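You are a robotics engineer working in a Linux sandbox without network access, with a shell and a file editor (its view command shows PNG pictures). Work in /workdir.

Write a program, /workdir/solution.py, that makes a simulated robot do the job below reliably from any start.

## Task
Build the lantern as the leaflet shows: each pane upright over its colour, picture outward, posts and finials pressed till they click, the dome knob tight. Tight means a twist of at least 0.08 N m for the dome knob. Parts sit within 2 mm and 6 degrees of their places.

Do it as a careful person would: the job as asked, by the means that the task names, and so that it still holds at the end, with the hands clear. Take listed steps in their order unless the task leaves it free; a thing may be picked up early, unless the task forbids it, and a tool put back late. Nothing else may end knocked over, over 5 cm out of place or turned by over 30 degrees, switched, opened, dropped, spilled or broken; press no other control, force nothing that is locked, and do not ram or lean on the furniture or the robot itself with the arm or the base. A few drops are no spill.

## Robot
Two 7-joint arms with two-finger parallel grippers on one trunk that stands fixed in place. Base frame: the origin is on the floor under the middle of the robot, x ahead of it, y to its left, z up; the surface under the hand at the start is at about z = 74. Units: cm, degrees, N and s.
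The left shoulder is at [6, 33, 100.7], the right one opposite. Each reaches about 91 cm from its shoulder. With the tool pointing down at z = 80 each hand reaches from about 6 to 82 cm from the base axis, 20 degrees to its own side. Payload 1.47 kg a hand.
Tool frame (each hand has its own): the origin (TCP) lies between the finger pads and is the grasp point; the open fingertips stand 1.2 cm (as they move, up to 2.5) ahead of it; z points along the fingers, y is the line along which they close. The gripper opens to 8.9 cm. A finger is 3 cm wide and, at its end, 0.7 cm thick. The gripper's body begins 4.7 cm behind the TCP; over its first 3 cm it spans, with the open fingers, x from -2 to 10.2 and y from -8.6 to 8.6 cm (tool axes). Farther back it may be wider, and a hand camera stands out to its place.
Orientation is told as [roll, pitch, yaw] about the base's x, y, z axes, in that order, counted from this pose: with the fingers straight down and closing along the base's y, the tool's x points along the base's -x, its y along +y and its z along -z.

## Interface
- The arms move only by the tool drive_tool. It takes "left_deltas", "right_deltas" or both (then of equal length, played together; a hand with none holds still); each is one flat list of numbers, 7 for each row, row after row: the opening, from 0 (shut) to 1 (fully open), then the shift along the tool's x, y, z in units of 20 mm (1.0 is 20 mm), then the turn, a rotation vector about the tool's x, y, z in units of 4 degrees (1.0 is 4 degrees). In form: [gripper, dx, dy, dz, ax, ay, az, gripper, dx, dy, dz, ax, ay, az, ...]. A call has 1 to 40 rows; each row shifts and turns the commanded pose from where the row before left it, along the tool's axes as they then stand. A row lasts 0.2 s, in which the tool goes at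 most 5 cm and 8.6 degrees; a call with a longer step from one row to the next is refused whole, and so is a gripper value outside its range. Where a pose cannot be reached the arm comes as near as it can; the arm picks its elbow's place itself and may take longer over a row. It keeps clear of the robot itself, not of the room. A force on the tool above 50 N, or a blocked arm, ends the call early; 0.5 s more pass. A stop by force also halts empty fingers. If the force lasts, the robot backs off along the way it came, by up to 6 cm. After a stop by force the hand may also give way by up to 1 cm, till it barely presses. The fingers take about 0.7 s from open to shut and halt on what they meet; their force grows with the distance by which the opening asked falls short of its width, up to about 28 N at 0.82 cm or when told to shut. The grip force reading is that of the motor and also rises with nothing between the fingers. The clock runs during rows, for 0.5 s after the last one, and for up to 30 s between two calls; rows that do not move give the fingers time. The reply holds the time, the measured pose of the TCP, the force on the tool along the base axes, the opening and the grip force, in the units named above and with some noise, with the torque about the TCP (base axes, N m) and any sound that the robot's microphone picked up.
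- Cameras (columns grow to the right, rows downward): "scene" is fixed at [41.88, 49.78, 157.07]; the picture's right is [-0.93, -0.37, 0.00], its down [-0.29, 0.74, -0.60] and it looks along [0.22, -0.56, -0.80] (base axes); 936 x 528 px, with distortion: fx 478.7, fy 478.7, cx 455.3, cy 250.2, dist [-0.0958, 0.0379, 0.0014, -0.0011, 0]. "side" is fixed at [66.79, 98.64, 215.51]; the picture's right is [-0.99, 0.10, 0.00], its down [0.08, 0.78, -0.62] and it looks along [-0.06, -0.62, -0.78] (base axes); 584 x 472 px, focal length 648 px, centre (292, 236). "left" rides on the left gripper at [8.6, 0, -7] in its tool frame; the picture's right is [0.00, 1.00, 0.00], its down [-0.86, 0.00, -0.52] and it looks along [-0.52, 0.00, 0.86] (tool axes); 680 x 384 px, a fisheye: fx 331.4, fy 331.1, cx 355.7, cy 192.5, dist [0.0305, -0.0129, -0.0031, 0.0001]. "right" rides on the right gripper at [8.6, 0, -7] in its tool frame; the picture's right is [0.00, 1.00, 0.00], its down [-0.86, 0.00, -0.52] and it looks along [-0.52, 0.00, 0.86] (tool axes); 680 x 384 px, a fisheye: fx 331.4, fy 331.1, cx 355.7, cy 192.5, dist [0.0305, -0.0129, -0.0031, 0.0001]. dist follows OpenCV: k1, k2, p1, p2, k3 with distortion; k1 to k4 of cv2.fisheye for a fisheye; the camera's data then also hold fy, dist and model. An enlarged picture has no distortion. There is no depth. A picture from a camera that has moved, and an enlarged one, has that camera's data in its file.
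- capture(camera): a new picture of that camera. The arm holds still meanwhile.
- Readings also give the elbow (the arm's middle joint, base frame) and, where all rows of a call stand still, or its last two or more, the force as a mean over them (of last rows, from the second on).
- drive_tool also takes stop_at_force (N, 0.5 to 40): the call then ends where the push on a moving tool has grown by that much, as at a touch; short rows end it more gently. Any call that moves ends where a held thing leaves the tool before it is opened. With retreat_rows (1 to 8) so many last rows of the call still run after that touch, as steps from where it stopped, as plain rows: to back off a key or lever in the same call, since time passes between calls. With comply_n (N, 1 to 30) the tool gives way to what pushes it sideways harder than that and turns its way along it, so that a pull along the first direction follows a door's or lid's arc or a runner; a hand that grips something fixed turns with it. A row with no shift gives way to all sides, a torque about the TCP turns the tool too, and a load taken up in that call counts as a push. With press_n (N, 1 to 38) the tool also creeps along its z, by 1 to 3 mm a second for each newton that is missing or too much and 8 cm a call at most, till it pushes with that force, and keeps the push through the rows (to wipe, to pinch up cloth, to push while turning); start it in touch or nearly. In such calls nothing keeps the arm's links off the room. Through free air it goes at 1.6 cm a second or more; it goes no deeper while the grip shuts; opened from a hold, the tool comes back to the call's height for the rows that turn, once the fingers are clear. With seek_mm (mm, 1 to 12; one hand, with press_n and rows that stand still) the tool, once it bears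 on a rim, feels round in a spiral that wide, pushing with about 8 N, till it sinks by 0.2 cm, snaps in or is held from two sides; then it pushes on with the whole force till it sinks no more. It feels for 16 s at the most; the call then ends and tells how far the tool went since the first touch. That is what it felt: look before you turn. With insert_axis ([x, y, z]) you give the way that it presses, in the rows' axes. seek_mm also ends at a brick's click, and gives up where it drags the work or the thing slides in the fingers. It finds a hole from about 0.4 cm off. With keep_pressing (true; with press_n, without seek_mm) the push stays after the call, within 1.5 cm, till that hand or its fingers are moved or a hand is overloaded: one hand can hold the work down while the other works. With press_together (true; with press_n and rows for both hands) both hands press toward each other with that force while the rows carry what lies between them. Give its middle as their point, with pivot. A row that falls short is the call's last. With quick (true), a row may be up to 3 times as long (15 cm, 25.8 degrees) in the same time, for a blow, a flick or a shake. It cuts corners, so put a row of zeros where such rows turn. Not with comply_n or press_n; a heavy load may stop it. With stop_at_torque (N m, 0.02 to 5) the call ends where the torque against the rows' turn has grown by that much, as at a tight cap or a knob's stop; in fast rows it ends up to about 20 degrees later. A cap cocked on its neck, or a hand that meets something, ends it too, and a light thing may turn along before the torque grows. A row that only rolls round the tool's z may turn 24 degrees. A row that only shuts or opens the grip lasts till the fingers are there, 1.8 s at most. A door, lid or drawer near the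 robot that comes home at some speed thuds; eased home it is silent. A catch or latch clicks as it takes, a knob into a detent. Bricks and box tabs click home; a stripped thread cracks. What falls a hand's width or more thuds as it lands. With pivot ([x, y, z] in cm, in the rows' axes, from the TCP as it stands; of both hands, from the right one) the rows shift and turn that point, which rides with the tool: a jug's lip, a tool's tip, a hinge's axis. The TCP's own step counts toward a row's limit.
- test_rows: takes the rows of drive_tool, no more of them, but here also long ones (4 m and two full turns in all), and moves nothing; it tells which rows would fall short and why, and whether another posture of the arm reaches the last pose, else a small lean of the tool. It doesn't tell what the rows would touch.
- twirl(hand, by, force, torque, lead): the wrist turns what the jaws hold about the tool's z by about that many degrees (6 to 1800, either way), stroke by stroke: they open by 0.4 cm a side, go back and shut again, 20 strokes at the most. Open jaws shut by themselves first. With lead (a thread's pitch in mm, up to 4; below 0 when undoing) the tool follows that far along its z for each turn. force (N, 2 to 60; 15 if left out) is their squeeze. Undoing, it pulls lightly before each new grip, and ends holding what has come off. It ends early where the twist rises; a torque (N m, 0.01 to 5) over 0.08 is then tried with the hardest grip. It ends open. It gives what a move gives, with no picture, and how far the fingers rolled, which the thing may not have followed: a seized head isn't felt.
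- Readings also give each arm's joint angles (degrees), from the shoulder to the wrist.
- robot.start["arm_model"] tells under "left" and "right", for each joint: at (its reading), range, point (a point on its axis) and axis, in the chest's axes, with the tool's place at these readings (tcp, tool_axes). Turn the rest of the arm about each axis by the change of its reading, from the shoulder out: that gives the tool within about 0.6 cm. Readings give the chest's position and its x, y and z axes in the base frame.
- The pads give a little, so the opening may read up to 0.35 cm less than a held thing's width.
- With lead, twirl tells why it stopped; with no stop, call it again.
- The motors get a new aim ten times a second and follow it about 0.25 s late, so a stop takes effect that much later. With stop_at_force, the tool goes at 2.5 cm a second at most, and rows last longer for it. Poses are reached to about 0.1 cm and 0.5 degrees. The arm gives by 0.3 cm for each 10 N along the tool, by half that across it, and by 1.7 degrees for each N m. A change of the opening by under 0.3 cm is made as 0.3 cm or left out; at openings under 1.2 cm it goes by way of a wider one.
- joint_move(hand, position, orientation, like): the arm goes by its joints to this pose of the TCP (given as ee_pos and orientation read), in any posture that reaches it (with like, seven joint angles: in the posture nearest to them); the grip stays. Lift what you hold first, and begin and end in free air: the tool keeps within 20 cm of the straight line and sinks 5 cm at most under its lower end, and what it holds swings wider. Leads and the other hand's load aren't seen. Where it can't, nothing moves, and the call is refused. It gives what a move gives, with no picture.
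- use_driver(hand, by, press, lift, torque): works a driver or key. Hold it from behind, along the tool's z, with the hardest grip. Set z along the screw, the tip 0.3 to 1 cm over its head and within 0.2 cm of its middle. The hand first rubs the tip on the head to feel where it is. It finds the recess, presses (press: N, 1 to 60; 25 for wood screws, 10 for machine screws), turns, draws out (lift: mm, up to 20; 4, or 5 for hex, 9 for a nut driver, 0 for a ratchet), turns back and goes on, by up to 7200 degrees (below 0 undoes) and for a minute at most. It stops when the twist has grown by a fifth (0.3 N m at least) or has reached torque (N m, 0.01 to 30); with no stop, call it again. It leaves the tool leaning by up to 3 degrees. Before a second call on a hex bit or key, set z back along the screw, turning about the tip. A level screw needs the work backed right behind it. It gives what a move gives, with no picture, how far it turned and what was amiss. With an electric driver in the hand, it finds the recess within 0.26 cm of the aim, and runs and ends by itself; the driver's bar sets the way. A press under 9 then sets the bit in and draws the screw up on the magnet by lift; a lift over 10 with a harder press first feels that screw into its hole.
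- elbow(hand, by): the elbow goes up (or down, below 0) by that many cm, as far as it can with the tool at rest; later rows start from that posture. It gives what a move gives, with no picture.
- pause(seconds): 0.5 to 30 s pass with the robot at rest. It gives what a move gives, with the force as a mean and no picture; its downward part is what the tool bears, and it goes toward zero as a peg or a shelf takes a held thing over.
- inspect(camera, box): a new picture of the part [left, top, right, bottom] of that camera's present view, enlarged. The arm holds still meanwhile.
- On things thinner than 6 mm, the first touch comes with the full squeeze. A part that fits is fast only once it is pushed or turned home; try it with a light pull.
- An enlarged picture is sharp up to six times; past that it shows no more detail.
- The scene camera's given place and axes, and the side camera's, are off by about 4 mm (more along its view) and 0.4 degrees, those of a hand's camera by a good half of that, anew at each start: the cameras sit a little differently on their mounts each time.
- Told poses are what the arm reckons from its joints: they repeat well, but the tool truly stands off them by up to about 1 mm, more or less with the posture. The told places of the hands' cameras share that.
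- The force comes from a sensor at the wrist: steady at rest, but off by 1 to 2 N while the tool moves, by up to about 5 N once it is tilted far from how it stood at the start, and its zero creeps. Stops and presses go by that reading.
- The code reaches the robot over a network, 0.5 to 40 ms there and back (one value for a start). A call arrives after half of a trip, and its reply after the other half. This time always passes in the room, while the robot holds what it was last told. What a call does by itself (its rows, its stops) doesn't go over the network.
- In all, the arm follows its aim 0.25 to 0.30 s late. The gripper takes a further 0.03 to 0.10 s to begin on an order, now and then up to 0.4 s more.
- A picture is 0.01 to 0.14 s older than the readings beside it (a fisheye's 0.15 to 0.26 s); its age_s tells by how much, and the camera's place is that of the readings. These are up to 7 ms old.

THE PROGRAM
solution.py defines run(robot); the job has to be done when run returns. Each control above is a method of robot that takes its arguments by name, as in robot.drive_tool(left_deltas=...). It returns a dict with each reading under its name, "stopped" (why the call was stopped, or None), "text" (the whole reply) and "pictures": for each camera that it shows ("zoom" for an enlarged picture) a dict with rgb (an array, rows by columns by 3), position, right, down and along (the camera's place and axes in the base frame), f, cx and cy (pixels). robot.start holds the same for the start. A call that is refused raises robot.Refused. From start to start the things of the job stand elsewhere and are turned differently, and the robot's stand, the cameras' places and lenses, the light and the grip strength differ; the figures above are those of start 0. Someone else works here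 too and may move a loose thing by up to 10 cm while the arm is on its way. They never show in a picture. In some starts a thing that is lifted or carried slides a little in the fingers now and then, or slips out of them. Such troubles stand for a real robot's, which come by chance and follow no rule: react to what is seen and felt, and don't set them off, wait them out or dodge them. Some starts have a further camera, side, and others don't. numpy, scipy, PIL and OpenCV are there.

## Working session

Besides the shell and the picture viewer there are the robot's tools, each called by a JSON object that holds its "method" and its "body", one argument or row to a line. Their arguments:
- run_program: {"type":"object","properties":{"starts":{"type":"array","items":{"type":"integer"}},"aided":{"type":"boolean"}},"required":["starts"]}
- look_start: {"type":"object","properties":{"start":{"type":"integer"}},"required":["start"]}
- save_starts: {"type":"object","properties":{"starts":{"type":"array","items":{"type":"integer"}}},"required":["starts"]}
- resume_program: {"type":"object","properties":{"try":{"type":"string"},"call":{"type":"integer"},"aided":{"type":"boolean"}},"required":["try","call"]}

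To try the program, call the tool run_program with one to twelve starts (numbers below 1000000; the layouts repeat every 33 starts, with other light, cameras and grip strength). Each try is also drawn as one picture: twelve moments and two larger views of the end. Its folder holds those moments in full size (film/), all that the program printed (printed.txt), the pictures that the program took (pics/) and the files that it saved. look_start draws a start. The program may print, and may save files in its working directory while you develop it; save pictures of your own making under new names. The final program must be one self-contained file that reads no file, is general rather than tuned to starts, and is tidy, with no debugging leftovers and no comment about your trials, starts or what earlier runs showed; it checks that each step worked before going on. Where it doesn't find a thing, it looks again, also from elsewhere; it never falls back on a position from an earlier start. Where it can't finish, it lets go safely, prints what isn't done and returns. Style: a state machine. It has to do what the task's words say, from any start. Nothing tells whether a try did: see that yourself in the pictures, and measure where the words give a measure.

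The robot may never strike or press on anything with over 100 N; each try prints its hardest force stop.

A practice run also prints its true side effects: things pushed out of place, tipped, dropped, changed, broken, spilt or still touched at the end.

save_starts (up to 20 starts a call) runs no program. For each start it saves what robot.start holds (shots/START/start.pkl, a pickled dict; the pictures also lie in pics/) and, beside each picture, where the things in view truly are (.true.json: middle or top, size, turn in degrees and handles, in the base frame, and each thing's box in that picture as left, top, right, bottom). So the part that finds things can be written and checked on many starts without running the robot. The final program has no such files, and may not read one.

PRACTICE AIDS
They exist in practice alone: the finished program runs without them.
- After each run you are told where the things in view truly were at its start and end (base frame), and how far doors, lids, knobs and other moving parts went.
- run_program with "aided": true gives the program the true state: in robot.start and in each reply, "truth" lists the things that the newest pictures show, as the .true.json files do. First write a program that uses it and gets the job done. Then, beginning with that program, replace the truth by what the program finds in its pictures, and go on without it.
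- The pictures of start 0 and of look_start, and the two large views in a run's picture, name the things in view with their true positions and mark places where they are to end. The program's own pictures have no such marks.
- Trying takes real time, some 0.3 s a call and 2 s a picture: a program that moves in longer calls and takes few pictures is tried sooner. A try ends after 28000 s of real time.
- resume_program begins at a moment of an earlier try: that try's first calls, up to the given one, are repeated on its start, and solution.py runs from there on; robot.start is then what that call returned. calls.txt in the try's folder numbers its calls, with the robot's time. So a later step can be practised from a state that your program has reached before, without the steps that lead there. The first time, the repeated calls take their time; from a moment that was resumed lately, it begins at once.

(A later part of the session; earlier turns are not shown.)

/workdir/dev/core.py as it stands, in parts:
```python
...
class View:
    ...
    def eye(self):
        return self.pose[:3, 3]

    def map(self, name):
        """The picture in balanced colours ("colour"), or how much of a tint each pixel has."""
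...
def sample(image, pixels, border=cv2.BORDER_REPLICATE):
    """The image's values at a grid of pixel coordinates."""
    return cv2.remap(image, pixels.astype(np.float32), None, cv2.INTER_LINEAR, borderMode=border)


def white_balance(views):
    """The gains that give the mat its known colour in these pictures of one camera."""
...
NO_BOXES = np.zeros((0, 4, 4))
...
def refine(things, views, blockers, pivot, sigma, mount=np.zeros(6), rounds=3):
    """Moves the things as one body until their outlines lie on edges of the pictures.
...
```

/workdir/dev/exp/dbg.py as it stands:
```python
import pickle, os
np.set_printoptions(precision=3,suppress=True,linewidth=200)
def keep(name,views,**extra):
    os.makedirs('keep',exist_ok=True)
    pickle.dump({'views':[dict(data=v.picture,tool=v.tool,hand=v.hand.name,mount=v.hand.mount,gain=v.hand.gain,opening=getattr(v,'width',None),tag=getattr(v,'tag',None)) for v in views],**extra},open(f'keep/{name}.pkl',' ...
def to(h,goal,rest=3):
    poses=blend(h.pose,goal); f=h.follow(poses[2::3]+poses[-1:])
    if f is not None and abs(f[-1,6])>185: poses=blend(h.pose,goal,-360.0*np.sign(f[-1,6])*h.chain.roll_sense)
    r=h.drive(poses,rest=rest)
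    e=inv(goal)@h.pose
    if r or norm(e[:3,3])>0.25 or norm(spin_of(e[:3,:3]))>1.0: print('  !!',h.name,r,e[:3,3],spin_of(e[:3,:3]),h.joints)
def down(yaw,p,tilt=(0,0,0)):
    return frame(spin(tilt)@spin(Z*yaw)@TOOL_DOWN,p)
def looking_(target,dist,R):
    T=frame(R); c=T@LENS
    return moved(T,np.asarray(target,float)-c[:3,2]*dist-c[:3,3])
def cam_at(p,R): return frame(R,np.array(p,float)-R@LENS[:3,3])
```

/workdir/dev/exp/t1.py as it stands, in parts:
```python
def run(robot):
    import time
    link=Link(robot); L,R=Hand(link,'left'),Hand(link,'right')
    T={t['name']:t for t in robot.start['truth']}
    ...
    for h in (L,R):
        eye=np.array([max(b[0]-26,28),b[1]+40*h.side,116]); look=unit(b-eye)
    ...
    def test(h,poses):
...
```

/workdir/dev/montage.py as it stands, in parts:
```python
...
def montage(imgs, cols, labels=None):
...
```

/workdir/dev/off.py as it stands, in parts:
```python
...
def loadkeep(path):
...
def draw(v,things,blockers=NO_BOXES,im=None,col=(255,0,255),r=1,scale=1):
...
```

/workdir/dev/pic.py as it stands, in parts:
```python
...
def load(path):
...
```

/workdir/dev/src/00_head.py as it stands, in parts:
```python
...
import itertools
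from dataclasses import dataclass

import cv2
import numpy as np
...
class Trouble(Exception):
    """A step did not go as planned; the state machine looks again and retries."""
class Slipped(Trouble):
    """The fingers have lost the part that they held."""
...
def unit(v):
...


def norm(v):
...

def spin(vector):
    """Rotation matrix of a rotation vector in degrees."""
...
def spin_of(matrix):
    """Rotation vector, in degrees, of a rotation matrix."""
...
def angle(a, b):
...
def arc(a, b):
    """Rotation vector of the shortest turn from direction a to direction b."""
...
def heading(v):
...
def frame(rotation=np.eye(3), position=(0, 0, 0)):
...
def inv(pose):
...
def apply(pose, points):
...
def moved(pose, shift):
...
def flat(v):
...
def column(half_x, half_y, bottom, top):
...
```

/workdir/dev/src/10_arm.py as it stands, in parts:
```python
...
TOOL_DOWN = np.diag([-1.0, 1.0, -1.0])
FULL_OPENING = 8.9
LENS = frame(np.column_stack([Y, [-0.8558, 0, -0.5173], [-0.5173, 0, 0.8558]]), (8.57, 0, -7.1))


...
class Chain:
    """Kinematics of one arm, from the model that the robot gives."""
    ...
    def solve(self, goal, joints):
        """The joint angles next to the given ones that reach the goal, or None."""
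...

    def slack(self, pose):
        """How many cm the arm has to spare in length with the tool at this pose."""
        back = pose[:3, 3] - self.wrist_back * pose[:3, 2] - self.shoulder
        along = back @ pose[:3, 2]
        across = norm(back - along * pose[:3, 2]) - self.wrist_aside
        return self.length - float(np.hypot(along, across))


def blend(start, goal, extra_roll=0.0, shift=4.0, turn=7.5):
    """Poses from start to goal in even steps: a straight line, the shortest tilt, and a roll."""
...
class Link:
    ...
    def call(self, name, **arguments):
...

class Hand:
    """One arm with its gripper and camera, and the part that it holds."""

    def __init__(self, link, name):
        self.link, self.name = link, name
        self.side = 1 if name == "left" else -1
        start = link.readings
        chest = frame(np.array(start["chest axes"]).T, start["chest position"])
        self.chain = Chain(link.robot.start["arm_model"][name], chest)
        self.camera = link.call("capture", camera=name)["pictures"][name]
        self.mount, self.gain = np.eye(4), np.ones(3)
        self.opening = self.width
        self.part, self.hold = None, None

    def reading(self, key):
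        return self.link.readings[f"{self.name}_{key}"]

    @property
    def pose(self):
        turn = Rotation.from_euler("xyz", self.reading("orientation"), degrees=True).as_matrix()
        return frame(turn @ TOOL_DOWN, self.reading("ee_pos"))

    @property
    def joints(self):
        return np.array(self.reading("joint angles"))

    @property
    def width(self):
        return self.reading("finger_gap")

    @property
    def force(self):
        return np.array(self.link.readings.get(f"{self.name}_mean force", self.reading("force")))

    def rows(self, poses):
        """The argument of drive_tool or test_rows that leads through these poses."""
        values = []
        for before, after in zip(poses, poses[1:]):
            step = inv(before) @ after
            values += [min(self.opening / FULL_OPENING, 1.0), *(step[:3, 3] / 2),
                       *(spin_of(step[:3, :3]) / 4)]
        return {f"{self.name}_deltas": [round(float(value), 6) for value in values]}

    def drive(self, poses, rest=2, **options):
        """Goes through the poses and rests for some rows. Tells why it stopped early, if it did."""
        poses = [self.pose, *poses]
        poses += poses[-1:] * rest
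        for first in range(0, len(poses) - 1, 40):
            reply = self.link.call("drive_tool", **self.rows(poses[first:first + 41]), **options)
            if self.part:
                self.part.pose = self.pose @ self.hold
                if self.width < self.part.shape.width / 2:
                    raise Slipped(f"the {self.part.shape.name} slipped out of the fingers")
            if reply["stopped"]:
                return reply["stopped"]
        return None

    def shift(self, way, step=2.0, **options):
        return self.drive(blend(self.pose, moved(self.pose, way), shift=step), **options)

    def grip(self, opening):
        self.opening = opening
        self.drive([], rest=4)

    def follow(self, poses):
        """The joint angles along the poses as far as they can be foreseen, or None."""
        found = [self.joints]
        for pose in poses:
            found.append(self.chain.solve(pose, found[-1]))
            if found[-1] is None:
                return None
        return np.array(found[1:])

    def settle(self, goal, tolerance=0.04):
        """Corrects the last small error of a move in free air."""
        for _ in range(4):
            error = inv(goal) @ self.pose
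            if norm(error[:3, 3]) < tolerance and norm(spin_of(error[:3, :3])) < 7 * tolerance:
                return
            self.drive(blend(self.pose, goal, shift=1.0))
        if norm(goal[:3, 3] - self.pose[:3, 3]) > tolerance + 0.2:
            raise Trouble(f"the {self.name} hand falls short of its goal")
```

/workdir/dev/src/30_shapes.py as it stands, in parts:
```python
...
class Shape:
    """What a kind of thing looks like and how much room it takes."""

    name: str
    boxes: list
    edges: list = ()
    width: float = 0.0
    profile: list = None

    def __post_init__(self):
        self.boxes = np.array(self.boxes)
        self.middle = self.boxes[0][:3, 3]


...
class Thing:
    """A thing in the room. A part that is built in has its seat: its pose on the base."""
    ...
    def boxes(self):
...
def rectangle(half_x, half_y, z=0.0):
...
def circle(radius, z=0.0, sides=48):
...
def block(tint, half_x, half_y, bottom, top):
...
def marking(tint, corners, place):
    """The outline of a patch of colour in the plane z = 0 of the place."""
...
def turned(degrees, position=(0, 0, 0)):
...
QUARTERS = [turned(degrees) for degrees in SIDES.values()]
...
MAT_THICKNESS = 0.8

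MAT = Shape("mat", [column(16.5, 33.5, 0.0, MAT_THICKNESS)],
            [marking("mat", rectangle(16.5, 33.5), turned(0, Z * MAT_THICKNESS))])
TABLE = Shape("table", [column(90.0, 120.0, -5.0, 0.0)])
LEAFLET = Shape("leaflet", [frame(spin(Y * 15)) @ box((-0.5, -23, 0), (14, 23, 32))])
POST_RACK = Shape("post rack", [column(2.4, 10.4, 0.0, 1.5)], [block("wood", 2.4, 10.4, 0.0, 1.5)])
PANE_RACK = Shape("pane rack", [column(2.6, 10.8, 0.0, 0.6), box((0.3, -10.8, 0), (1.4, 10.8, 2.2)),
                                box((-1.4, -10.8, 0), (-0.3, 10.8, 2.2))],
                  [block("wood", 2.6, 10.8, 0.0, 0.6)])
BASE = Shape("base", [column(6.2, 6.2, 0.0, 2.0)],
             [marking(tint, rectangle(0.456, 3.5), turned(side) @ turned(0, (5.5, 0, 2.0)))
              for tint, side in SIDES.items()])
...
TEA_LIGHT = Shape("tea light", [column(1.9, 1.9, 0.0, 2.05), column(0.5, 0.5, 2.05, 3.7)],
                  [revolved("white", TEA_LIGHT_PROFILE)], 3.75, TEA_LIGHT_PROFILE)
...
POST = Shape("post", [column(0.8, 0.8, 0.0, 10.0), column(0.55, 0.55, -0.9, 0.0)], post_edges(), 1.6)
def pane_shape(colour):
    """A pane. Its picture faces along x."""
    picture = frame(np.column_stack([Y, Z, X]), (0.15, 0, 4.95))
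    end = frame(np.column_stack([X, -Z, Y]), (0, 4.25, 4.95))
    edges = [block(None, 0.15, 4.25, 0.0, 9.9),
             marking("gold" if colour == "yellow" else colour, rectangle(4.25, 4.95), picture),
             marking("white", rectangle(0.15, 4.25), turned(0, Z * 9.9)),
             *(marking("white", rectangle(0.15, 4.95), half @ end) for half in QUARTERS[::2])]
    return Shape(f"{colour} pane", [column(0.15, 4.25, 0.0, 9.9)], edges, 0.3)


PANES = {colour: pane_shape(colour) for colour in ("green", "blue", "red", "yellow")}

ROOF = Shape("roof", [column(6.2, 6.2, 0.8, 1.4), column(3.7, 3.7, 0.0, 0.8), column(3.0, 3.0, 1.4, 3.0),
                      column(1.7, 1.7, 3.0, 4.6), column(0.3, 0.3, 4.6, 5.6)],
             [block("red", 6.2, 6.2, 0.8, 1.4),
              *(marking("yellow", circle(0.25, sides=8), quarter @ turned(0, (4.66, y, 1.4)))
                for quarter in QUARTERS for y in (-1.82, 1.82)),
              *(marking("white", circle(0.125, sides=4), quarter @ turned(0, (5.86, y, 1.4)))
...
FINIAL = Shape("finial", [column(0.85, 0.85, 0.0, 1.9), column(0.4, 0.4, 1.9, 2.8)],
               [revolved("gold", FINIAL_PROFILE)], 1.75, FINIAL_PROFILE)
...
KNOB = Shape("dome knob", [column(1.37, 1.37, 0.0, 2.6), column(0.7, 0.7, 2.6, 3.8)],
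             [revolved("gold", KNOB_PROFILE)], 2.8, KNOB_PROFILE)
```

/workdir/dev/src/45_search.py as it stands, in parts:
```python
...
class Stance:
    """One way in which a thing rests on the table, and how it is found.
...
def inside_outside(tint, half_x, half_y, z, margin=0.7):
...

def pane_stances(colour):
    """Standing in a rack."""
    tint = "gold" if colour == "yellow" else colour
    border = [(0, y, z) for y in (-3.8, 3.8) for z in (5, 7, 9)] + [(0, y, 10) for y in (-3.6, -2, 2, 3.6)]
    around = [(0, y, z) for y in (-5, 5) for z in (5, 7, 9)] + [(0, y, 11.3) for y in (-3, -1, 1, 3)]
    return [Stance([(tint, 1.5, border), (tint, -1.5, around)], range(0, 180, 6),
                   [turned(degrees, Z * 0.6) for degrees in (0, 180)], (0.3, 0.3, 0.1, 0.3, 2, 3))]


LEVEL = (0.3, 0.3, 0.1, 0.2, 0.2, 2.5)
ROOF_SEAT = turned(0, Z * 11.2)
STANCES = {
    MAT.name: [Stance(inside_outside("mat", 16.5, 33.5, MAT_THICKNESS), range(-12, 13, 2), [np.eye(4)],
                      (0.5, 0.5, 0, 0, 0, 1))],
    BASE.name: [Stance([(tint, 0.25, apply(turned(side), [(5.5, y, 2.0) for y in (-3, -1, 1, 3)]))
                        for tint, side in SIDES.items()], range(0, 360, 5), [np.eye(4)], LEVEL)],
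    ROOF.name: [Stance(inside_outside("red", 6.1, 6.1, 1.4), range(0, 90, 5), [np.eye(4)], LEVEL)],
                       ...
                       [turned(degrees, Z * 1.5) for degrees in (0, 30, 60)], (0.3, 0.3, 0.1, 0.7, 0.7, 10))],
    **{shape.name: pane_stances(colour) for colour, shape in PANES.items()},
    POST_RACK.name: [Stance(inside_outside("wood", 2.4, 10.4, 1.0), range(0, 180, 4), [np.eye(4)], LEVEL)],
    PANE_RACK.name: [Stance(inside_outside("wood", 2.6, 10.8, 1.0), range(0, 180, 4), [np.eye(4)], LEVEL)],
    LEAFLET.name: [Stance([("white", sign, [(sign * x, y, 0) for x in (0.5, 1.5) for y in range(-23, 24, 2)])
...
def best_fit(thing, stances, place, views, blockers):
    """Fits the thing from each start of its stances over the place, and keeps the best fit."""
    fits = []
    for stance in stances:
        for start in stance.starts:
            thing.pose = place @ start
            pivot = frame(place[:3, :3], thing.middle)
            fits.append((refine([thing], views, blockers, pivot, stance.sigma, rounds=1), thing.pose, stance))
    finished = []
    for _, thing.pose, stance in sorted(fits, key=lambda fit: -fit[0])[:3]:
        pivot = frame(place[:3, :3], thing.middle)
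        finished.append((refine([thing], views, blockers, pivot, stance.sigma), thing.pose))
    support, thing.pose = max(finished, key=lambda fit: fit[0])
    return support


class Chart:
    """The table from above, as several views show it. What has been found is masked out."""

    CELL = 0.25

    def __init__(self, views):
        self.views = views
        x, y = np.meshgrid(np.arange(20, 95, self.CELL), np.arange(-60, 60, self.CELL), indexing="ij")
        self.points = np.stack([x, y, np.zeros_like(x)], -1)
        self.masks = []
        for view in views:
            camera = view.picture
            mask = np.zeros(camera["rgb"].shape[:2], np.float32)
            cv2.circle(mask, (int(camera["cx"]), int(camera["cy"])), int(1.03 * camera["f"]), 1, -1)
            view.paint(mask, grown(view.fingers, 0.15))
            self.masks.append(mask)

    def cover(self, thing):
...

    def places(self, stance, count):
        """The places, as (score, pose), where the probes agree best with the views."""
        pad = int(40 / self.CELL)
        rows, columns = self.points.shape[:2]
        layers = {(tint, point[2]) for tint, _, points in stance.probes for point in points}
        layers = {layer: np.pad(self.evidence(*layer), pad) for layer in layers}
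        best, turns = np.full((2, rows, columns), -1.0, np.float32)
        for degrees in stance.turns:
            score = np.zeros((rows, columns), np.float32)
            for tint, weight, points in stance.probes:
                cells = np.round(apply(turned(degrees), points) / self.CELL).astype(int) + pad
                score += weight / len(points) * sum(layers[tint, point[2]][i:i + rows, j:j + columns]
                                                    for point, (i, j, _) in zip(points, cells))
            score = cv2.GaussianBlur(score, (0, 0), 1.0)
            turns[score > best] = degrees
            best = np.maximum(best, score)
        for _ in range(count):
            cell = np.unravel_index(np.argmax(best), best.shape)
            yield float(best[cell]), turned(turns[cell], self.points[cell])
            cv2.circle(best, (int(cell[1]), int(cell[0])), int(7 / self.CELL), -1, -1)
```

```bash
cd /workdir; python3 - <<'E'
import pickle,glob,numpy as np
seen={}
for f in sorted(glob.glob('shots/*/start.pkl')):
    d=pickle.load(open(f,'rb')); k=str(d['arm_model']['right']['range'])+str(d['arm_model']['left']['range']); seen.setdefault(k,[]).append(f.split('/')[1])
for k,v in seen.items(): print(k,v)
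print({k:v for k,v in d['arm_model'].items() if k not in('left','right')}); print(d['arm_model']['right'])
print([ (pickle.load(open(f,'rb'))['right_ee_pos'],pickle.load(open(f,'rb'))['left_ee_pos']) for f in sorted(glob.glob('shots/*/start.pkl'))[:12]])
E
grep -h "!!" runs/*/printed.txt | head; ls runs/020_start2/pics; python3 dev/montage.py view/a.png 2 1 runs/020_start2/pics/00[3-6]*.png
```

```text
[[-175.0, 175.0], [-116.0, 118.0], [-175.0, 175.0], [-3.0, 181.0], [-175.0, 175.0], [-95.0, 178.0], [-175.0, 175.0]][[-175.0, 175.0], [-116.0, 118.0], [-175.0, 175.0], [-3.0, 181.0], [-175.0, 175.0], [-95.0, 178.0], [-175.0, 175.0]] ['0', '1', '10', '11', '12', '13', '14', '15', '16', '17', '18', '19', '2', '20', '21', '22', '23', '24', '25', '26', '27', '28', '29', '3', '30', '31', '32', '4', '5', '6', '7', '8', '9']
{}
{'at': [80.99, -30.92, -46.95, 119.32, -22.26, 83.42, -138.94], 'range': [[-175.0, 175.0], [-116.0, 118.0], [-175.0, 175.0], [-3.0, 181.0], [-175.0, 175.0], [-95.0, 178.0], [-175.0, 175.0]], 'point': [[6.0, -33.0, 0.0], [6.0, -33.0, 0.0], [3.64, -47.87, 25.14], [7.91, -45.43, 26.98], [36.1, -24.74, 30.19], [36.1, -24.74, 30.19], [41.83, -19.74, 20.5]], 'axis': [[0.0, 0.0, 1.0], [-0.9877, 0.1566, 0.0], [-0.0805, -0.5075, 0.8579], [-0.576, 0.7261, 0.3755], [0.7487, 0.653, -0.1142], [-0.6574, 0.7536, -0.0009], [0.0009, -0.0004, -1.0]], 'slides': [False, False, False, False, False, False, False], 'tcp': [41.85, -19.75, 5.52], 'tool_axes': [[-1.0, -0.0007, -0.0009], [-0.0007, 1.0, -0.0004], [0.0009, -0.0004, -1.0]]}
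[([55.12, -24.95, 100.29], [37.64, 10.91, 108.59]), ([45.47, -21.36, 100.79], [44.8, 26.07, 109.29]), ([41.73, -20.02, 101.25], [43.3, 16.38, 102.41]), ([39.6, -23.9, 106.53], [43.79, 14.95, 106.01]), ([38.6, -25.54, 109.94], [37.13, 12.24, 107.97]), ([48.08, -37.44, 99.02], [45.51, 8.87, 103.9]), ([39.25, -55.43, 106.38], [42.58, 30.7, 104.2]), ([42.97, -31.3, 100.47], [45.78, 6.26, 99.99]), ([36.96, -12.98, 109.31], [45.29, 20.91, 103.35]), ([40.67, -34.98, 104.0], [46.12, 3.51, 101.01]), ([42.49, -32.63, 106.84], [38.08, 9.14, 107.09]), ([42.63, -26.14, 109.96], [42.5, 18.22, 104.81])]
  !! right None [ 0.058  0.09  -0.233] [-0.2 -0.  -0. ] [ -13.    -6.4   15.9  137.3   68.8   69.2 -126.4]
  !! right None [ 0.   -0.02  1.75] [0.1 0.1 0.1] [-14.3  32.6  63.3 101.7 -31.9  65.7  59.2]
  !! right stopped in row 3 (right hand): the force on the tool passed its limit at 50 N (the readings are from after the stop); the commanded pose is now the measured one [-0.04 -0.1   0.62] [ 0.1  0.1 -0. ] [-13.7  34.7  62.3 103.2 -34.3  63.5  60.7]
  !! right None [ 0.05 -0.05  0.86] [-0.3  0.1  0. ] [-65.3 -23.2  48.5 127.4  18.1  69.6  64.3]
  !! left None [-0.01  0.09 -0.37] [ 0.1 -0.4  0.1] [ 43.2  14.6 -36.3  96.2   8.5  72.2 -85. ]
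  !! left None [-0.2   0.13 -0.4 ] [ 0.001 -0.7    0.1  ] [ 41.7  24.2 -33.8 109.7  16.2  51.1 -90.2]
  !! left None [-0.08 -0.01  0.06] [0.9   0.002 0.2  ] [ 63.4  40.4 -37.8  64.3  22.8  82.9  29.5]
  !! left None [-0.05 -0.05  0.03] [0.9   0.002 0.2  ] [ 64.   40.4 -37.5  67.   22.8  80.4  29.2]
  !! left None [-0.01  0.29 -0.33] [-0.601 -0.198 -0.301] [ 55.9 -30.2 -55.2 125.5 -25.5  75.1 -77.7]
000_left.json
000_left.png
000_right.json
000_right.png
000_scene.json
000_scene.png
000_side.json
000_side.png
001_left.json
001_left.png
002_right.json
002_right.png
006_left.json
006_left.png
007_zoom.json
007_zoom.png
009_right.json
009_right.png
010_zoom.json
010_zoom.png
```

View /workdir/view/a.png

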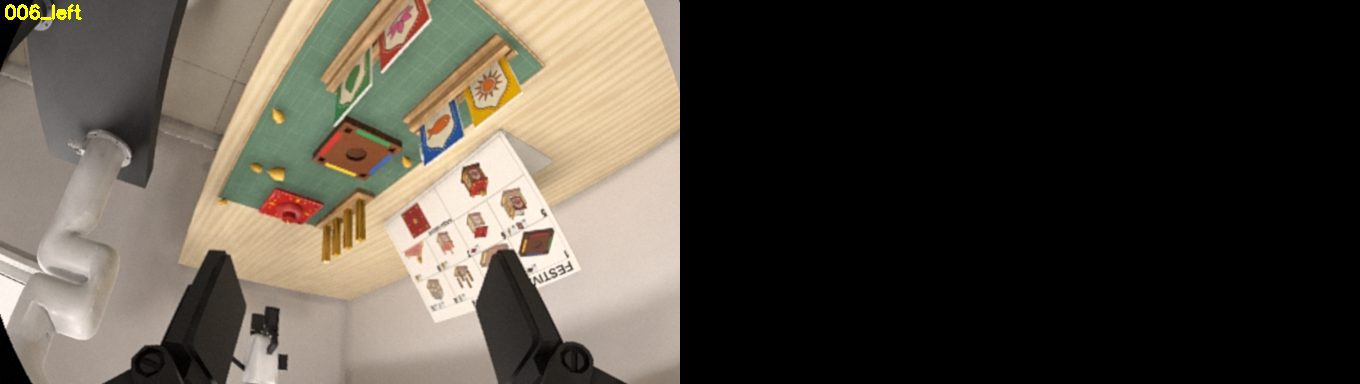

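```bash
cd /workdir; python3 - <<'E'
p='dev/src/00_head.py'; s=open(p).read()
s=s.replace('from dataclasses import dataclass\n','from dataclasses import dataclass\nfrom enum import Enum, auto\n')
open(p,'w').write(s)

p='dev/src/10_arm.py'; s=open(p).read()
i=s.index('class Hand:')
s=s[:i]+'''class Hand:
    """One arm with its gripper and camera, and the part that it holds."""

    def __init__(self, link, name):
        self.link, self.name = link, name
        self.side = 1 if name == "left" else -1
        start = link.readings
        chest = frame(np.array(start["chest axes"]).T, start["chest position"])
        self.chain = Chain(link.robot.start["arm_model"][name], chest)
        self.camera = link.call("capture", camera=name)["pictures"][name]
        self.mount, self.gain = np.eye(4), np.ones(3)
        self.opening = self.width
        self.part, self.hold = None, None
        self.zero = np.zeros(3)
        self.parked = False

    def reading(self, key):
        return self.link.readings[f"{self.name}_{key}"]

    @property
    def pose(self):
        turn = Rotation.from_euler("xyz", self.reading("orientation"), degrees=True).as_matrix()
        return frame(turn @ TOOL_DOWN, self.reading("ee_pos"))

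    @property
    def joints(self):
        return np.array(self.reading("joint angles"))

    @property
    def width(self):
        return self.reading("finger_gap")

    @property
    def force(self):
        """The force on the tool since it was last tared."""
        mean = self.link.readings.get(f"{self.name}_mean force", self.reading("force"))
        return np.array(mean) - self.zero

    def tare(self):
        self.zero = self.zero + self.force

    def rows(self, poses):
        """The argument of drive_tool or test_rows that leads through these poses."""
        values = []
        for before, after in zip(poses, poses[1:]):
            step = inv(before) @ after
            values += [min(self.opening / FULL_OPENING, 1.0), *(step[:3, 3] / 2),
                       *(spin_of(step[:3, :3]) / 4)]
        return {f"{self.name}_deltas": [round(float(value), 6) for value in values]}

    def can_follow(self, poses):
        """Asks the robot whether the arm can go through these poses from where it is."""
        every = 1 + len(poses) // 39
        reply = self.link.call("test_rows", **self.rows([self.pose, *poses[::-every][::-1]]))
        return "fall short" not in reply["text"]

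    def drive(self, poses, rest=2, **options):
        """Goes through the poses and rests for some rows. Tells why it stopped early, if it did."""
        poses = [self.pose, *poses]
        poses += poses[-1:] * rest
        for first in range(0, len(poses) - 1, 40):
            reply = self.link.call("drive_tool", **self.rows(poses[first:first + 41]), **options)
            if self.part:
                self.part.pose = self.pose @ self.hold
                if self.width < self.part.shape.width / 2:
                    part, self.part = self.part, None
                    raise Slipped(f"the {part.shape.name} slipped out of the fingers")
            if reply["stopped"]:
                return reply["stopped"]
        return None

    def shift(self, way, step=2.0, **options):
        return self.drive(blend(self.pose, moved(self.pose, way), shift=step), **options)

    def grip(self, opening):
        self.opening = opening
        self.drive([], rest=4)

    def settle(self, goal, tolerance=0.04):
        """Makes a short move in free air, and corrects what error is left of it."""
        for _ in range(4):
            error = inv(goal) @ self.pose
            if norm(error[:3, 3]) < tolerance and norm(spin_of(error[:3, :3])) < 7 * tolerance:
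                return
            self.drive(blend(self.pose, goal, shift=1.0, turn=3.0), rest=3)
        if norm(goal[:3, 3] - self.pose[:3, 3]) > tolerance + 0.2:
            raise Trouble(f"the {self.name} hand falls short of its goal")

    def feel_down(self, depth, limit, step=0.12):
        """Goes down step by step, giving way to the sides, till it is so deep, pushes with the
        limit or hears a click. Tells how much of the depth is left."""
        floor, clicks = self.pose[2, 3] - depth, self.link.clicks
        for _ in range(60):
            left, push = self.pose[2, 3] - floor, max(self.force[2], 0.0)
            if left < 0.04 or push > limit or self.link.clicks > clicks:
                break
            down = min(step, left + 0.02) + min(0.012 * push, 0.02 * (limit - push))
            if self.shift(GIVE * flat(self.force) - Z * down):
                break
        return self.pose[2, 3] - floor

    def ease(self):
        """Backs off upward till the tool no longer pushes."""
        for _ in range(6):
            if self.force[2] < 1.0:
                return
            self.shift(GIVE * flat(self.force) + Z * (0.04 * self.force[2] + 0.02))
'''
s=s.replace('''FULL_OPENING = 8.9
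''','''FULL_OPENING = 8.9
GIVE = 0.01  # cm that a feeling hand moves aside for each N that pushes it sideways
''')
s=s.replace('''    def slack(self, pose):''','''    def follow(self, poses, joints):
        """The joint angles at the end of these poses, as far as they can be foreseen, or None."""
        for pose in poses[::-4][::-1]:
            joints = self.solve(pose, joints)
            if joints is None:
                break
        return joints

    def within_reach(self, pose):
        """The pose, drawn toward the shoulder if the arm is too short for it."""
        inward = unit(flat(self.shoulder - pose[:3, 3]))
        for _ in range(8):
            pose = moved(pose, inward * max(0.0, 1.5 - self.slack(pose)))
        return pose

    def slack(self, pose):''')
open(p,'w').write(s)

p='dev/src/30_shapes.py'; s=open(p).read()
s=s.replace('column(16.5, 33.5, 0.0, MAT_THICKNESS)','column(16.0, 33.5, 0.0, MAT_THICKNESS)').replace('rectangle(16.5, 33.5)','rectangle(16.0, 33.5)')
s=s.replace('''    profile: list = None
''','''    profile: list = None
    face: str = None
''')
s=s.replace('''    edges = [block(None, 0.15, 4.25, 0.0, 9.9),
             marking("gold" if colour == "yellow" else colour, rectangle(4.25, 4.95), picture),''','''    tint = "gold" if colour == "yellow" else colour
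    edges = [block(None, 0.15, 4.25, 0.0, 9.9), marking(tint, rectangle(4.25, 4.95), picture),''')
s=s.replace('edges, 0.3)','edges, 0.3, face=tint)')
s=s.replace('''PANES = {colour''','''PANE_BORDER = np.array([(0, y, z) for y in (-3.8, 3.8) for z in (4.5, 6.5, 8.5)]
                       + [(0, y, 9.3) for y in (-3.6, -2, 2, 3.6)])
PANES = {colour''')
open(p,'w').write(s)

p='dev/src/45_search.py'; s=open(p).read()
s=s.replace('"mat", 16.5, 33.5','"mat", 16.0, 33.5')
a=s.index('def pane_stances'); b=s.index('LEVEL =')
s=s[:a]+'''def pane_stances(shape):
    """Standing in a rack."""
    around = [(0, y, z) for y in (-5, 5) for z in (5, 7, 9)] + [(0, y, 11.3) for y in (-3, -1, 1, 3)]
    return [Stance([(shape.face, 1.5, PANE_BORDER + Z * 0.6), (shape.face, -1.5, around)], range(0, 180, 6),
                   [turned(degrees, Z * 0.6) for degrees in (0, 180)], (0.3, 0.3, 0.1, 0.3, 2, 3))]


def rack_stances(half_x, half_y):
    inside, outside = inside_outside("wood", half_x, half_y, 1.0)
    return [Stance([inside, outside, ("mat", 0.5, outside[2])], range(0, 180, 4), [np.eye(4)], LEVEL)]


'''+s[b:]
s=s.replace('pane_stances(colour) for colour, shape in PANES.items()','pane_stances(shape) for shape in PANES.values()')
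s=s.replace('[Stance(inside_outside("wood", 2.4, 10.4, 1.0), range(0, 180, 4), [np.eye(4)], LEVEL)]','rack_stances(2.4, 10.4)').replace('[Stance(inside_outside("wood", 2.6, 10.8, 1.0), range(0, 180, 4), [np.eye(4)], LEVEL)]','rack_stances(2.6, 10.8)')
s=s.replace('ROOF_SEAT = turned(0, Z * 11.2)\n','')
s=s.replace('''    support, thing.pose = max(finished, key=lambda fit: fit[0])
    return support
''','''    support, thing.pose = max(finished, key=lambda fit: fit[0])
    if thing.shape.face and facing(thing, views) < 0:
        thing.pose = thing.pose @ turned(180)
    return support


def facing(pane, views):
    """Above 0 if the views show the pane's colour on the side where its model has the picture."""
    votes = 0.0
    for view in views:
        pixels = view.pixels(apply(pane.pose, PANE_BORDER))[None]
        colour = sample(view.map(pane.shape.face), pixels, cv2.BORDER_CONSTANT).mean()
        votes += colour * (unit(view.eye - pane.middle) @ pane.pose[:3, 0])
    return votes
''')
s=s.replace('''    def __init__(self, views):
        self.views = views
        x, y = np.meshgrid(np.arange(20, 95, self.CELL), np.arange(-60, 60, self.CELL), indexing="ij")
''','''    def __init__(self, views, low=(20, -60), high=(95, 60)):
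        self.views = views
        x, y = np.meshgrid(*(np.arange(a, b, self.CELL) for a, b in zip(low, high)), indexing="ij")
''')
s=s.replace('''    def places(self, stance, count):
        """The places, as (score, pose), where the probes agree best with the views."""''','''    def places(self, stance, near=None):
        """The places, as (score, pose), where the probes agree with the views, the best first."""''')
s=s.replace('''        for _ in range(count):
            cell''','''        if near is not None:
            best[np.linalg.norm(self.points[..., :2] - near[:2], axis=-1) > 13] = -1
        while best.max() > 0.15:
            cell''')
s=s.replace('int(7 / self.CELL)','int(3 / self.CELL)')
open(p,'w').write(s)
E
cat > dev/src/50_bench.py <<'E'


# ---------------------------------------------------------------------------------------------
# What is known of the things on the table
# ---------------------------------------------------------------------------------------------

TABLE_HEIGHT = 74.0
GOOD_FIT = 0.33


def boxes_of(things):
    return np.concatenate([NO_BOXES, *(thing.boxes for thing in things)])


def levelled(pose, height):
    """The pose set upright at this height."""
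    return frame(spin(arc(pose[:3, 2], Z)) @ pose[:3, :3], (*pose[:2, 3], height))


class Bench:
    """The things on the table. A thing whose place is not known has no pose."""

    def __init__(self):
        self.table = Thing(TABLE, turned(0, Z * TABLE_HEIGHT))
        self.mat, self.leaflet = Thing(MAT), Thing(LEAFLET)
        self.base, self.roof = Thing(BASE, seat=np.eye(4)), Thing(ROOF)
        self.tea_light, self.knob = Thing(TEA_LIGHT), Thing(KNOB)
        self.posts = [Thing(POST) for _ in range(4)]
        self.finials = [Thing(FINIAL) for _ in range(4)]
        self.panes = {colour: Thing(shape) for colour, shape in PANES.items()}
        self.racks = [Thing(POST_RACK), Thing(PANE_RACK), Thing(PANE_RACK)]
        self.things = [self.base, self.roof, *self.posts, self.leaflet, *self.panes.values(),
                       *self.racks, self.tea_light, self.knob, *self.finials]

    @property
    def mat_top(self):
        return self.table.pose[2, 3] + MAT_THICKNESS

    @property
    def host(self):
        """The part of the lantern that the next parts go onto."""
        return self.base if self.roof.seat is None else self.roof

    @property
    def members(self):
        return [thing for thing in self.things if thing.seat is not None]

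    def known(self, *without):
        return [thing for thing in self.things if thing.pose is not None and thing not in without]

    def blockers(self, *without):
        """The boxes of what may hide a thing from a camera."""
        return boxes_of(self.known(self.leaflet, *without))

    def set_height(self, mat_top):
        rise = Z * (mat_top - self.mat_top)
        self.table.pose, self.mat.pose = moved(self.table.pose, rise), moved(self.mat.pose, rise)

    def ground(self, points):
        """The height of the mat or the table under the points."""
        on_mat = (np.abs(apply(inv(self.mat.boxes[0]) if False else np.linalg.inv(self.mat.boxes[0]),
                               points)[..., :2]) < 1).all(-1)
        return self.table.pose[2, 3] + MAT_THICKNESS * on_mat

    def seat_pose(self, seat):
        return self.host.pose @ inv(self.host.seat) @ seat

    def move_lantern(self, host_pose):
        self.host.pose = host_pose
        for member in self.members:
            member.pose = self.seat_pose(member.seat)

    def fit_lantern(self, view, blockers, sigma):
        """Corrects the lantern's pose by a view of it. Tells whether the view shows it there."""
        host = self.host
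        before = host.pose
        self.move_lantern(levelled(before, self.mat_top + host.seat[2, 3]))
        guides = [host] + [post for post in self.posts if post.seat is not None and host is self.base]
        blockers = np.concatenate([blockers, self.blockers(*guides)])
        found = refine(guides, [view], blockers, host.pose, sigma) > GOOD_FIT
        self.move_lantern(host.pose if found else before)
        return found

    def find(self, thing, chart, near=None, rise=0.0):
        """Looks for the thing in the chart; it has no pose after this if it is not there."""
        stances = STANCES[thing.shape.name]
        chart.points[..., 2] = rise + (self.table.pose[2, 3] if thing is self.mat
                                       else self.ground(chart.points))
        for _, place in itertools.islice(chart.places(stances[0], near), 3):
            thing.pose = place
            if not thing.shape.edges or best_fit(thing, stances, place, chart.views,
                                                 self.blockers(thing)) > GOOD_FIT:
                return True
        thing.pose = None
        return False

    def survey(self, views, held):
        """Finds every thing anew in views of the whole table. Tells which were not found."""
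        chart = Chart(views)
        host, post_rack = self.host, self.racks[0]
        before = {thing: thing.pose for thing in (host, post_rack)}
        for thing in self.known(*held):
            thing.pose = None
        if not (self.find(self.mat, chart) and self.find(host, chart, rise=host.seat[2, 3])):
            host.pose = before[host]
            raise Trouble("the mat or the lantern is not to be seen")
        if host is self.roof:
            host.pose = min((host.pose @ quarter for quarter in QUARTERS),
                            key=lambda pose: angle(pose[:3, 0], before[host][:3, 0]))
        self.move_lantern(levelled(host.pose, self.mat_top + host.seat[2, 3]))
        for thing in sorted(self.things, key=lambda thing: thing.seat is None):
            if thing.pose is None:
                hints = [pose[:3, 3] for pose in (before[post_rack], *(post.pose for post in self.posts))
                         if pose is not None and thing is post_rack]
                self.find(thing, chart, near=hints[0] if hints else None)
            if thing.pose is not None:
                chart.cover(thing)
        return [thing for thing in self.things if thing.pose is None]

    def find_again(self, thing, views):
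        """Looks for a thing near its last place in close views of that place."""
        last = thing.middle
        chart = Chart(views, last[:2] - 9, last[:2] + 9)
        for other in self.known(thing):
            chart.cover(other)
        if not self.find(thing, chart):
            raise Trouble(f"the {thing.shape.name} is not where it was")
E
sed -i 's/apply(inv(self.mat.boxes\[0\]) if False else np.linalg.inv(self.mat.boxes\[0\]),/apply(np.linalg.inv(self.mat.boxes[0]),/' dev/src/50_bench.py
python3 dev/build.py dev/exp/dbg.py dev/exp/t1.py; cat > /tmp/a.py <<'E'
import sys; sys.path.insert(0,'/workdir/dev')
from off import *
ims=[]
for s in map(int,sys.argv[1:]):
    vs,d=loadkeep(f'runs/019_start{s}/keep/gather.pkl'); b=d['base']
    for name,h in d['hands'].items():
        h.gain=white_balance([v for v in vs if v.hand is h and v.tag=='wide'])
    W=[v for v in vs if v.tag=='wide']
    t0=time.time(); B=Bench(); miss=B.survey(W,[]); print('start',s,b,[m.shape.name for m in miss],round(time.time()-t0,1))
    for th in [B.mat]+B.known():
        print(f'{th.shape.name[:6]}',(th.middle-[b[0],b[1],0]).round(1).tolist(),round(th.tilt),round(heading(th.pose[:3,0 if th.tilt<45 else 2])),end=' | ')
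    print()
    ims+=[draw(v,[f for f in B.known() if f.shape.edges],scale=1,r=0.5) for v in (W[2],W[3])]
    for k,v in enumerate((W[2],W[3])):
        if B.leaflet.pose is not None:
            for u in v.pixels(apply(B.leaflet.pose,[(0,y,0) for y in range(-22,23,2)])): cv2.circle(ims[-2+k],(int(u[0]),int(u[1])),2,(255,0,0),-1)
cv2.imwrite('view/a.png',montage(ims,3))
E
python3 /tmp/a.py 103 118 122 125 130 131
```

```text
start 103 [54.  -4.  76.8] ['pane rack'] 17.9
mat [-2.4, -0.5, 74.4] 0 0 | base [0.1, -0.5, 75.8] 0 0 | roof [-1.9, -25.9, 76.0] 0 0 | post [10.3, -29.8, 80.8] 1 1 | post [10.2, -24.6, 81.0] 1 77 | post [10.0, -19.3, 81.1] 1 -8 | post [10.0, -14.1, 81.1] 1 -6 | leafle [32.3, -6.5, 87.7] 0 8 | green  [-11.6, 15.8, 80.0] 3 -179 | blue p [4.5, 15.8, 79.6] 3 180 | red pa [-11.5, 26.2, 79.8] 3 -180 | yellow [4.8, 26.3, 79.7] 1 180 | post r [10.6, -21.9, 74.9] 0 -180 | pane r [-2.8, 13.6, 74.9] 0 87 | tea li [9.8, -3.1, 75.7] 13 1 | dome k [-13.0, -14.7, 76.4] 110 -153 | finial [-13.7, -3.0, 76.1] 101 43 | finial [-20.1, -11.4, 74.9] 115 -135 | finial [-19.6, -36.0, 74.5] 66 102 | finial [17.2, -34.6, 74.5] 100 0 | 
start 118 [64.   1.  76.8] ['pane rack'] 14.6
mat [-2.4, -0.1, 74.4] 0 0 | base [0.2, -0.2, 75.8] 0 0 | roof [-1.9, -26.2, 76.5] 1 0 | post [10.2, -24.5, 81.4] 1 -1 | post [10.2, -19.2, 81.4] 1 -4 | post [10.2, -29.7, 81.3] 2 3 | post [10.0, -13.8, 81.6] 1 1 | leafle [-33.3, -44.1, 87.7] 0 -2 | green  [-11.2, 16.2, 79.8] 2 -179 | blue p [4.4, 16.1, 80.1] 4 180 | red pa [-11.5, 26.6, 80.1] 0 -179 | yellow [4.8, 26.8, 79.7] 1 -179 | post r [10.2, -21.6, 75.6] 0 0 | pane r [-2.8, 13.2, 75.0] 0 91 | tea li [-1.3, 16.7, 75.3] 10 -1 | dome k [-3.6, -15.5, 76.3] 6 0 | finial [-9.3, -2.5, 75.9] 102 -3 | finial [2.1, -14.5, 76.1] 116 2 | finial [-18.3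, -21.6, 75.4] 3 0 | finial [-18.3, -32.4, 75.1] 83 110 | 
start 122 [64.  -9.  76.8] [] 15.4
mat [-2.6, 0.1, 74.4] 0 0 | base [-0.2, 0.3, 75.8] 0 0 | roof [-7.9, -27.3, 76.1] 1 33 | post [10.2, -29.7, 80.9] 1 9 | post [10.1, -19.1, 81.0] 1 34 | post [10.3, -24.5, 80.9] 1 1 | post [10.1, -14.0, 80.9] 0 3 | leafle [31.5, 1.6, 87.7] 0 -10 | green  [-11.2, 16.1, 79.8] 1 179 | blue p [4.3, 16.3, 80.2] 3 -178 | red pa [-11.2, 26.6, 80.1] 0 179 | yellow [4.4, 26.6, 79.9] 1 179 | post r [9.8, -18.4, 75.7] 0 180 | pane r [-11.1, 21.5, 75.5] 0 0 | pane r [4.9, 21.7, 75.4] 0 0 | tea li [-11.0, -4.8, 75.8] 8 0 | dome k [-6.1, -13.3, 76.1] 1 0 | finial [-17.5, -8.6, 75.7] 93 143 | finial [-20.8, -24.1, 74.8] 107 109 | finial [12.7, 1.6, 75.7] 76 -177 | finial [9.0, -7.9, 76.2] 108 -8 | 
start 125 [64.   1.  76.8] ['pane rack'] 15.1
mat [-2.5, -0.1, 74.4] 0 0 | base [-0.1, -0.1, 75.8] 0 0 | roof [-1.9, -26.3, 76.1] 1 0 | post [10.0, -29.4, 81.2] 0 -1 | post [10.0, -24.2, 81.2] 1 -4 | post [10.0, -19.0, 81.2] 1 -1 | post [9.7, -13.7, 81.5] 2 3 | leafle [29.9, -2.1, 87.7] 0 6 | green  [-11.3, 16.4, 80.3] 2 -180 | blue p [4.3, 16.3, 80.1] 4 180 | red pa [-11.1, 26.4, 80.1] 1 -180 | yellow [4.5, 26.6, 80.1] 4 -179 | post r [10.1, -21.7, 75.6] 0 0 | pane r [-3.0, 13.0, 75.5] 0 90 | tea li [11.8, -1.7, 75.7] 7 0 | dome k [-12.4, -18.2, 76.4] 95 111 | finial [-13.8, 1.3, 76.0] 91 0 | finial [-12.0, -3.8, 76.0] 115 9 | finial [-16.5, -9.8, 76.0] 93 174 | finial [-16.9, -2.8, 76.1] 122 23 | 
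start 130 [59.  -9.  76.8] [] 14.4
mat [-2.5, 0.1, 74.4] 0 0 | base [-0.1, -0.0, 75.8] 0 0 | roof [-2.9, -27.7, 76.3] 1 10 | post [10.0, -29.5, 81.3] 0 1 | post [9.9, -24.2, 81.4] 0 0 | post [9.8, -19.0, 81.4] 1 6 | post [9.6, -13.7, 81.5] 2 -5 | leafle [28.4, -3.0, 87.7] 0 0 | green  [-11.3, 16.3, 80.5] 1 -179 | blue p [4.3, 16.2, 80.4] 3 179 | red pa [-11.1, 26.3, 80.1] 1 -180 | yellow [4.8, 26.7, 80.4] 5 179 | post r [10.0, -19.0, 75.7] 0 180 | pane r [-11.0, 21.4, 76.0] 0 0 | pane r [5.1, 21.6, 75.7] 0 0 | tea li [-18.5, 12.9, 76.5] 15 1 | dome k [-12.8, -15.5, 76.5] 89 5 | finial [2.8, -15.3, 76.0] 87 -38 | finial [-18.3, 1.8, 76.1] 89 162 | finial [-22.0, -9.6, 75.3] 92 47 | finial [11.1, -9.4, 75.7] 73 112 | 
start 131 [59.  -4.  76.8] [] 13.0
mat [-2.5, 0.1, 74.4] 0 0 | base [-0.1, 0.0, 75.8] 0 0 | roof [-2.1, -26.0, 76.3] 1 0 | post [10.0, -29.3, 81.1] 0 4 | post [9.7, -13.6, 81.4] 1 91 | post [9.6, -23.9, 81.3] 2 68 | post [9.7, -18.7, 81.4] 1 -3 | leafle [29.7, -6.6, 87.7] 0 -2 | green  [-11.2, 16.2, 80.0] 1 179 | blue p [4.9, 16.2, 80.2] 3 180 | red pa [-11.3, 26.5, 80.0] 1 179 | yellow [4.8, 26.6, 80.2] 3 -179 | post r [10.0, -21.4, 75.5] 0 -179 | pane r [-11.0, 21.5, 75.5] 0 0 | pane r [4.9, 21.5, 75.4] 0 0 | tea li [12.6, 10.0, 75.8] 6 0 | dome k [-12.5, -20.9, 76.2] 85 -87 | finial [-12.9, -3.4, 75.8] 88 164 | finial [-16.9, 0.8, 75.8] 95 -71 | finial [10.7, -6.3, 76.3] 107 -93 | finial [-20.1, -10.6, 75.0] 95 -118 | 
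```

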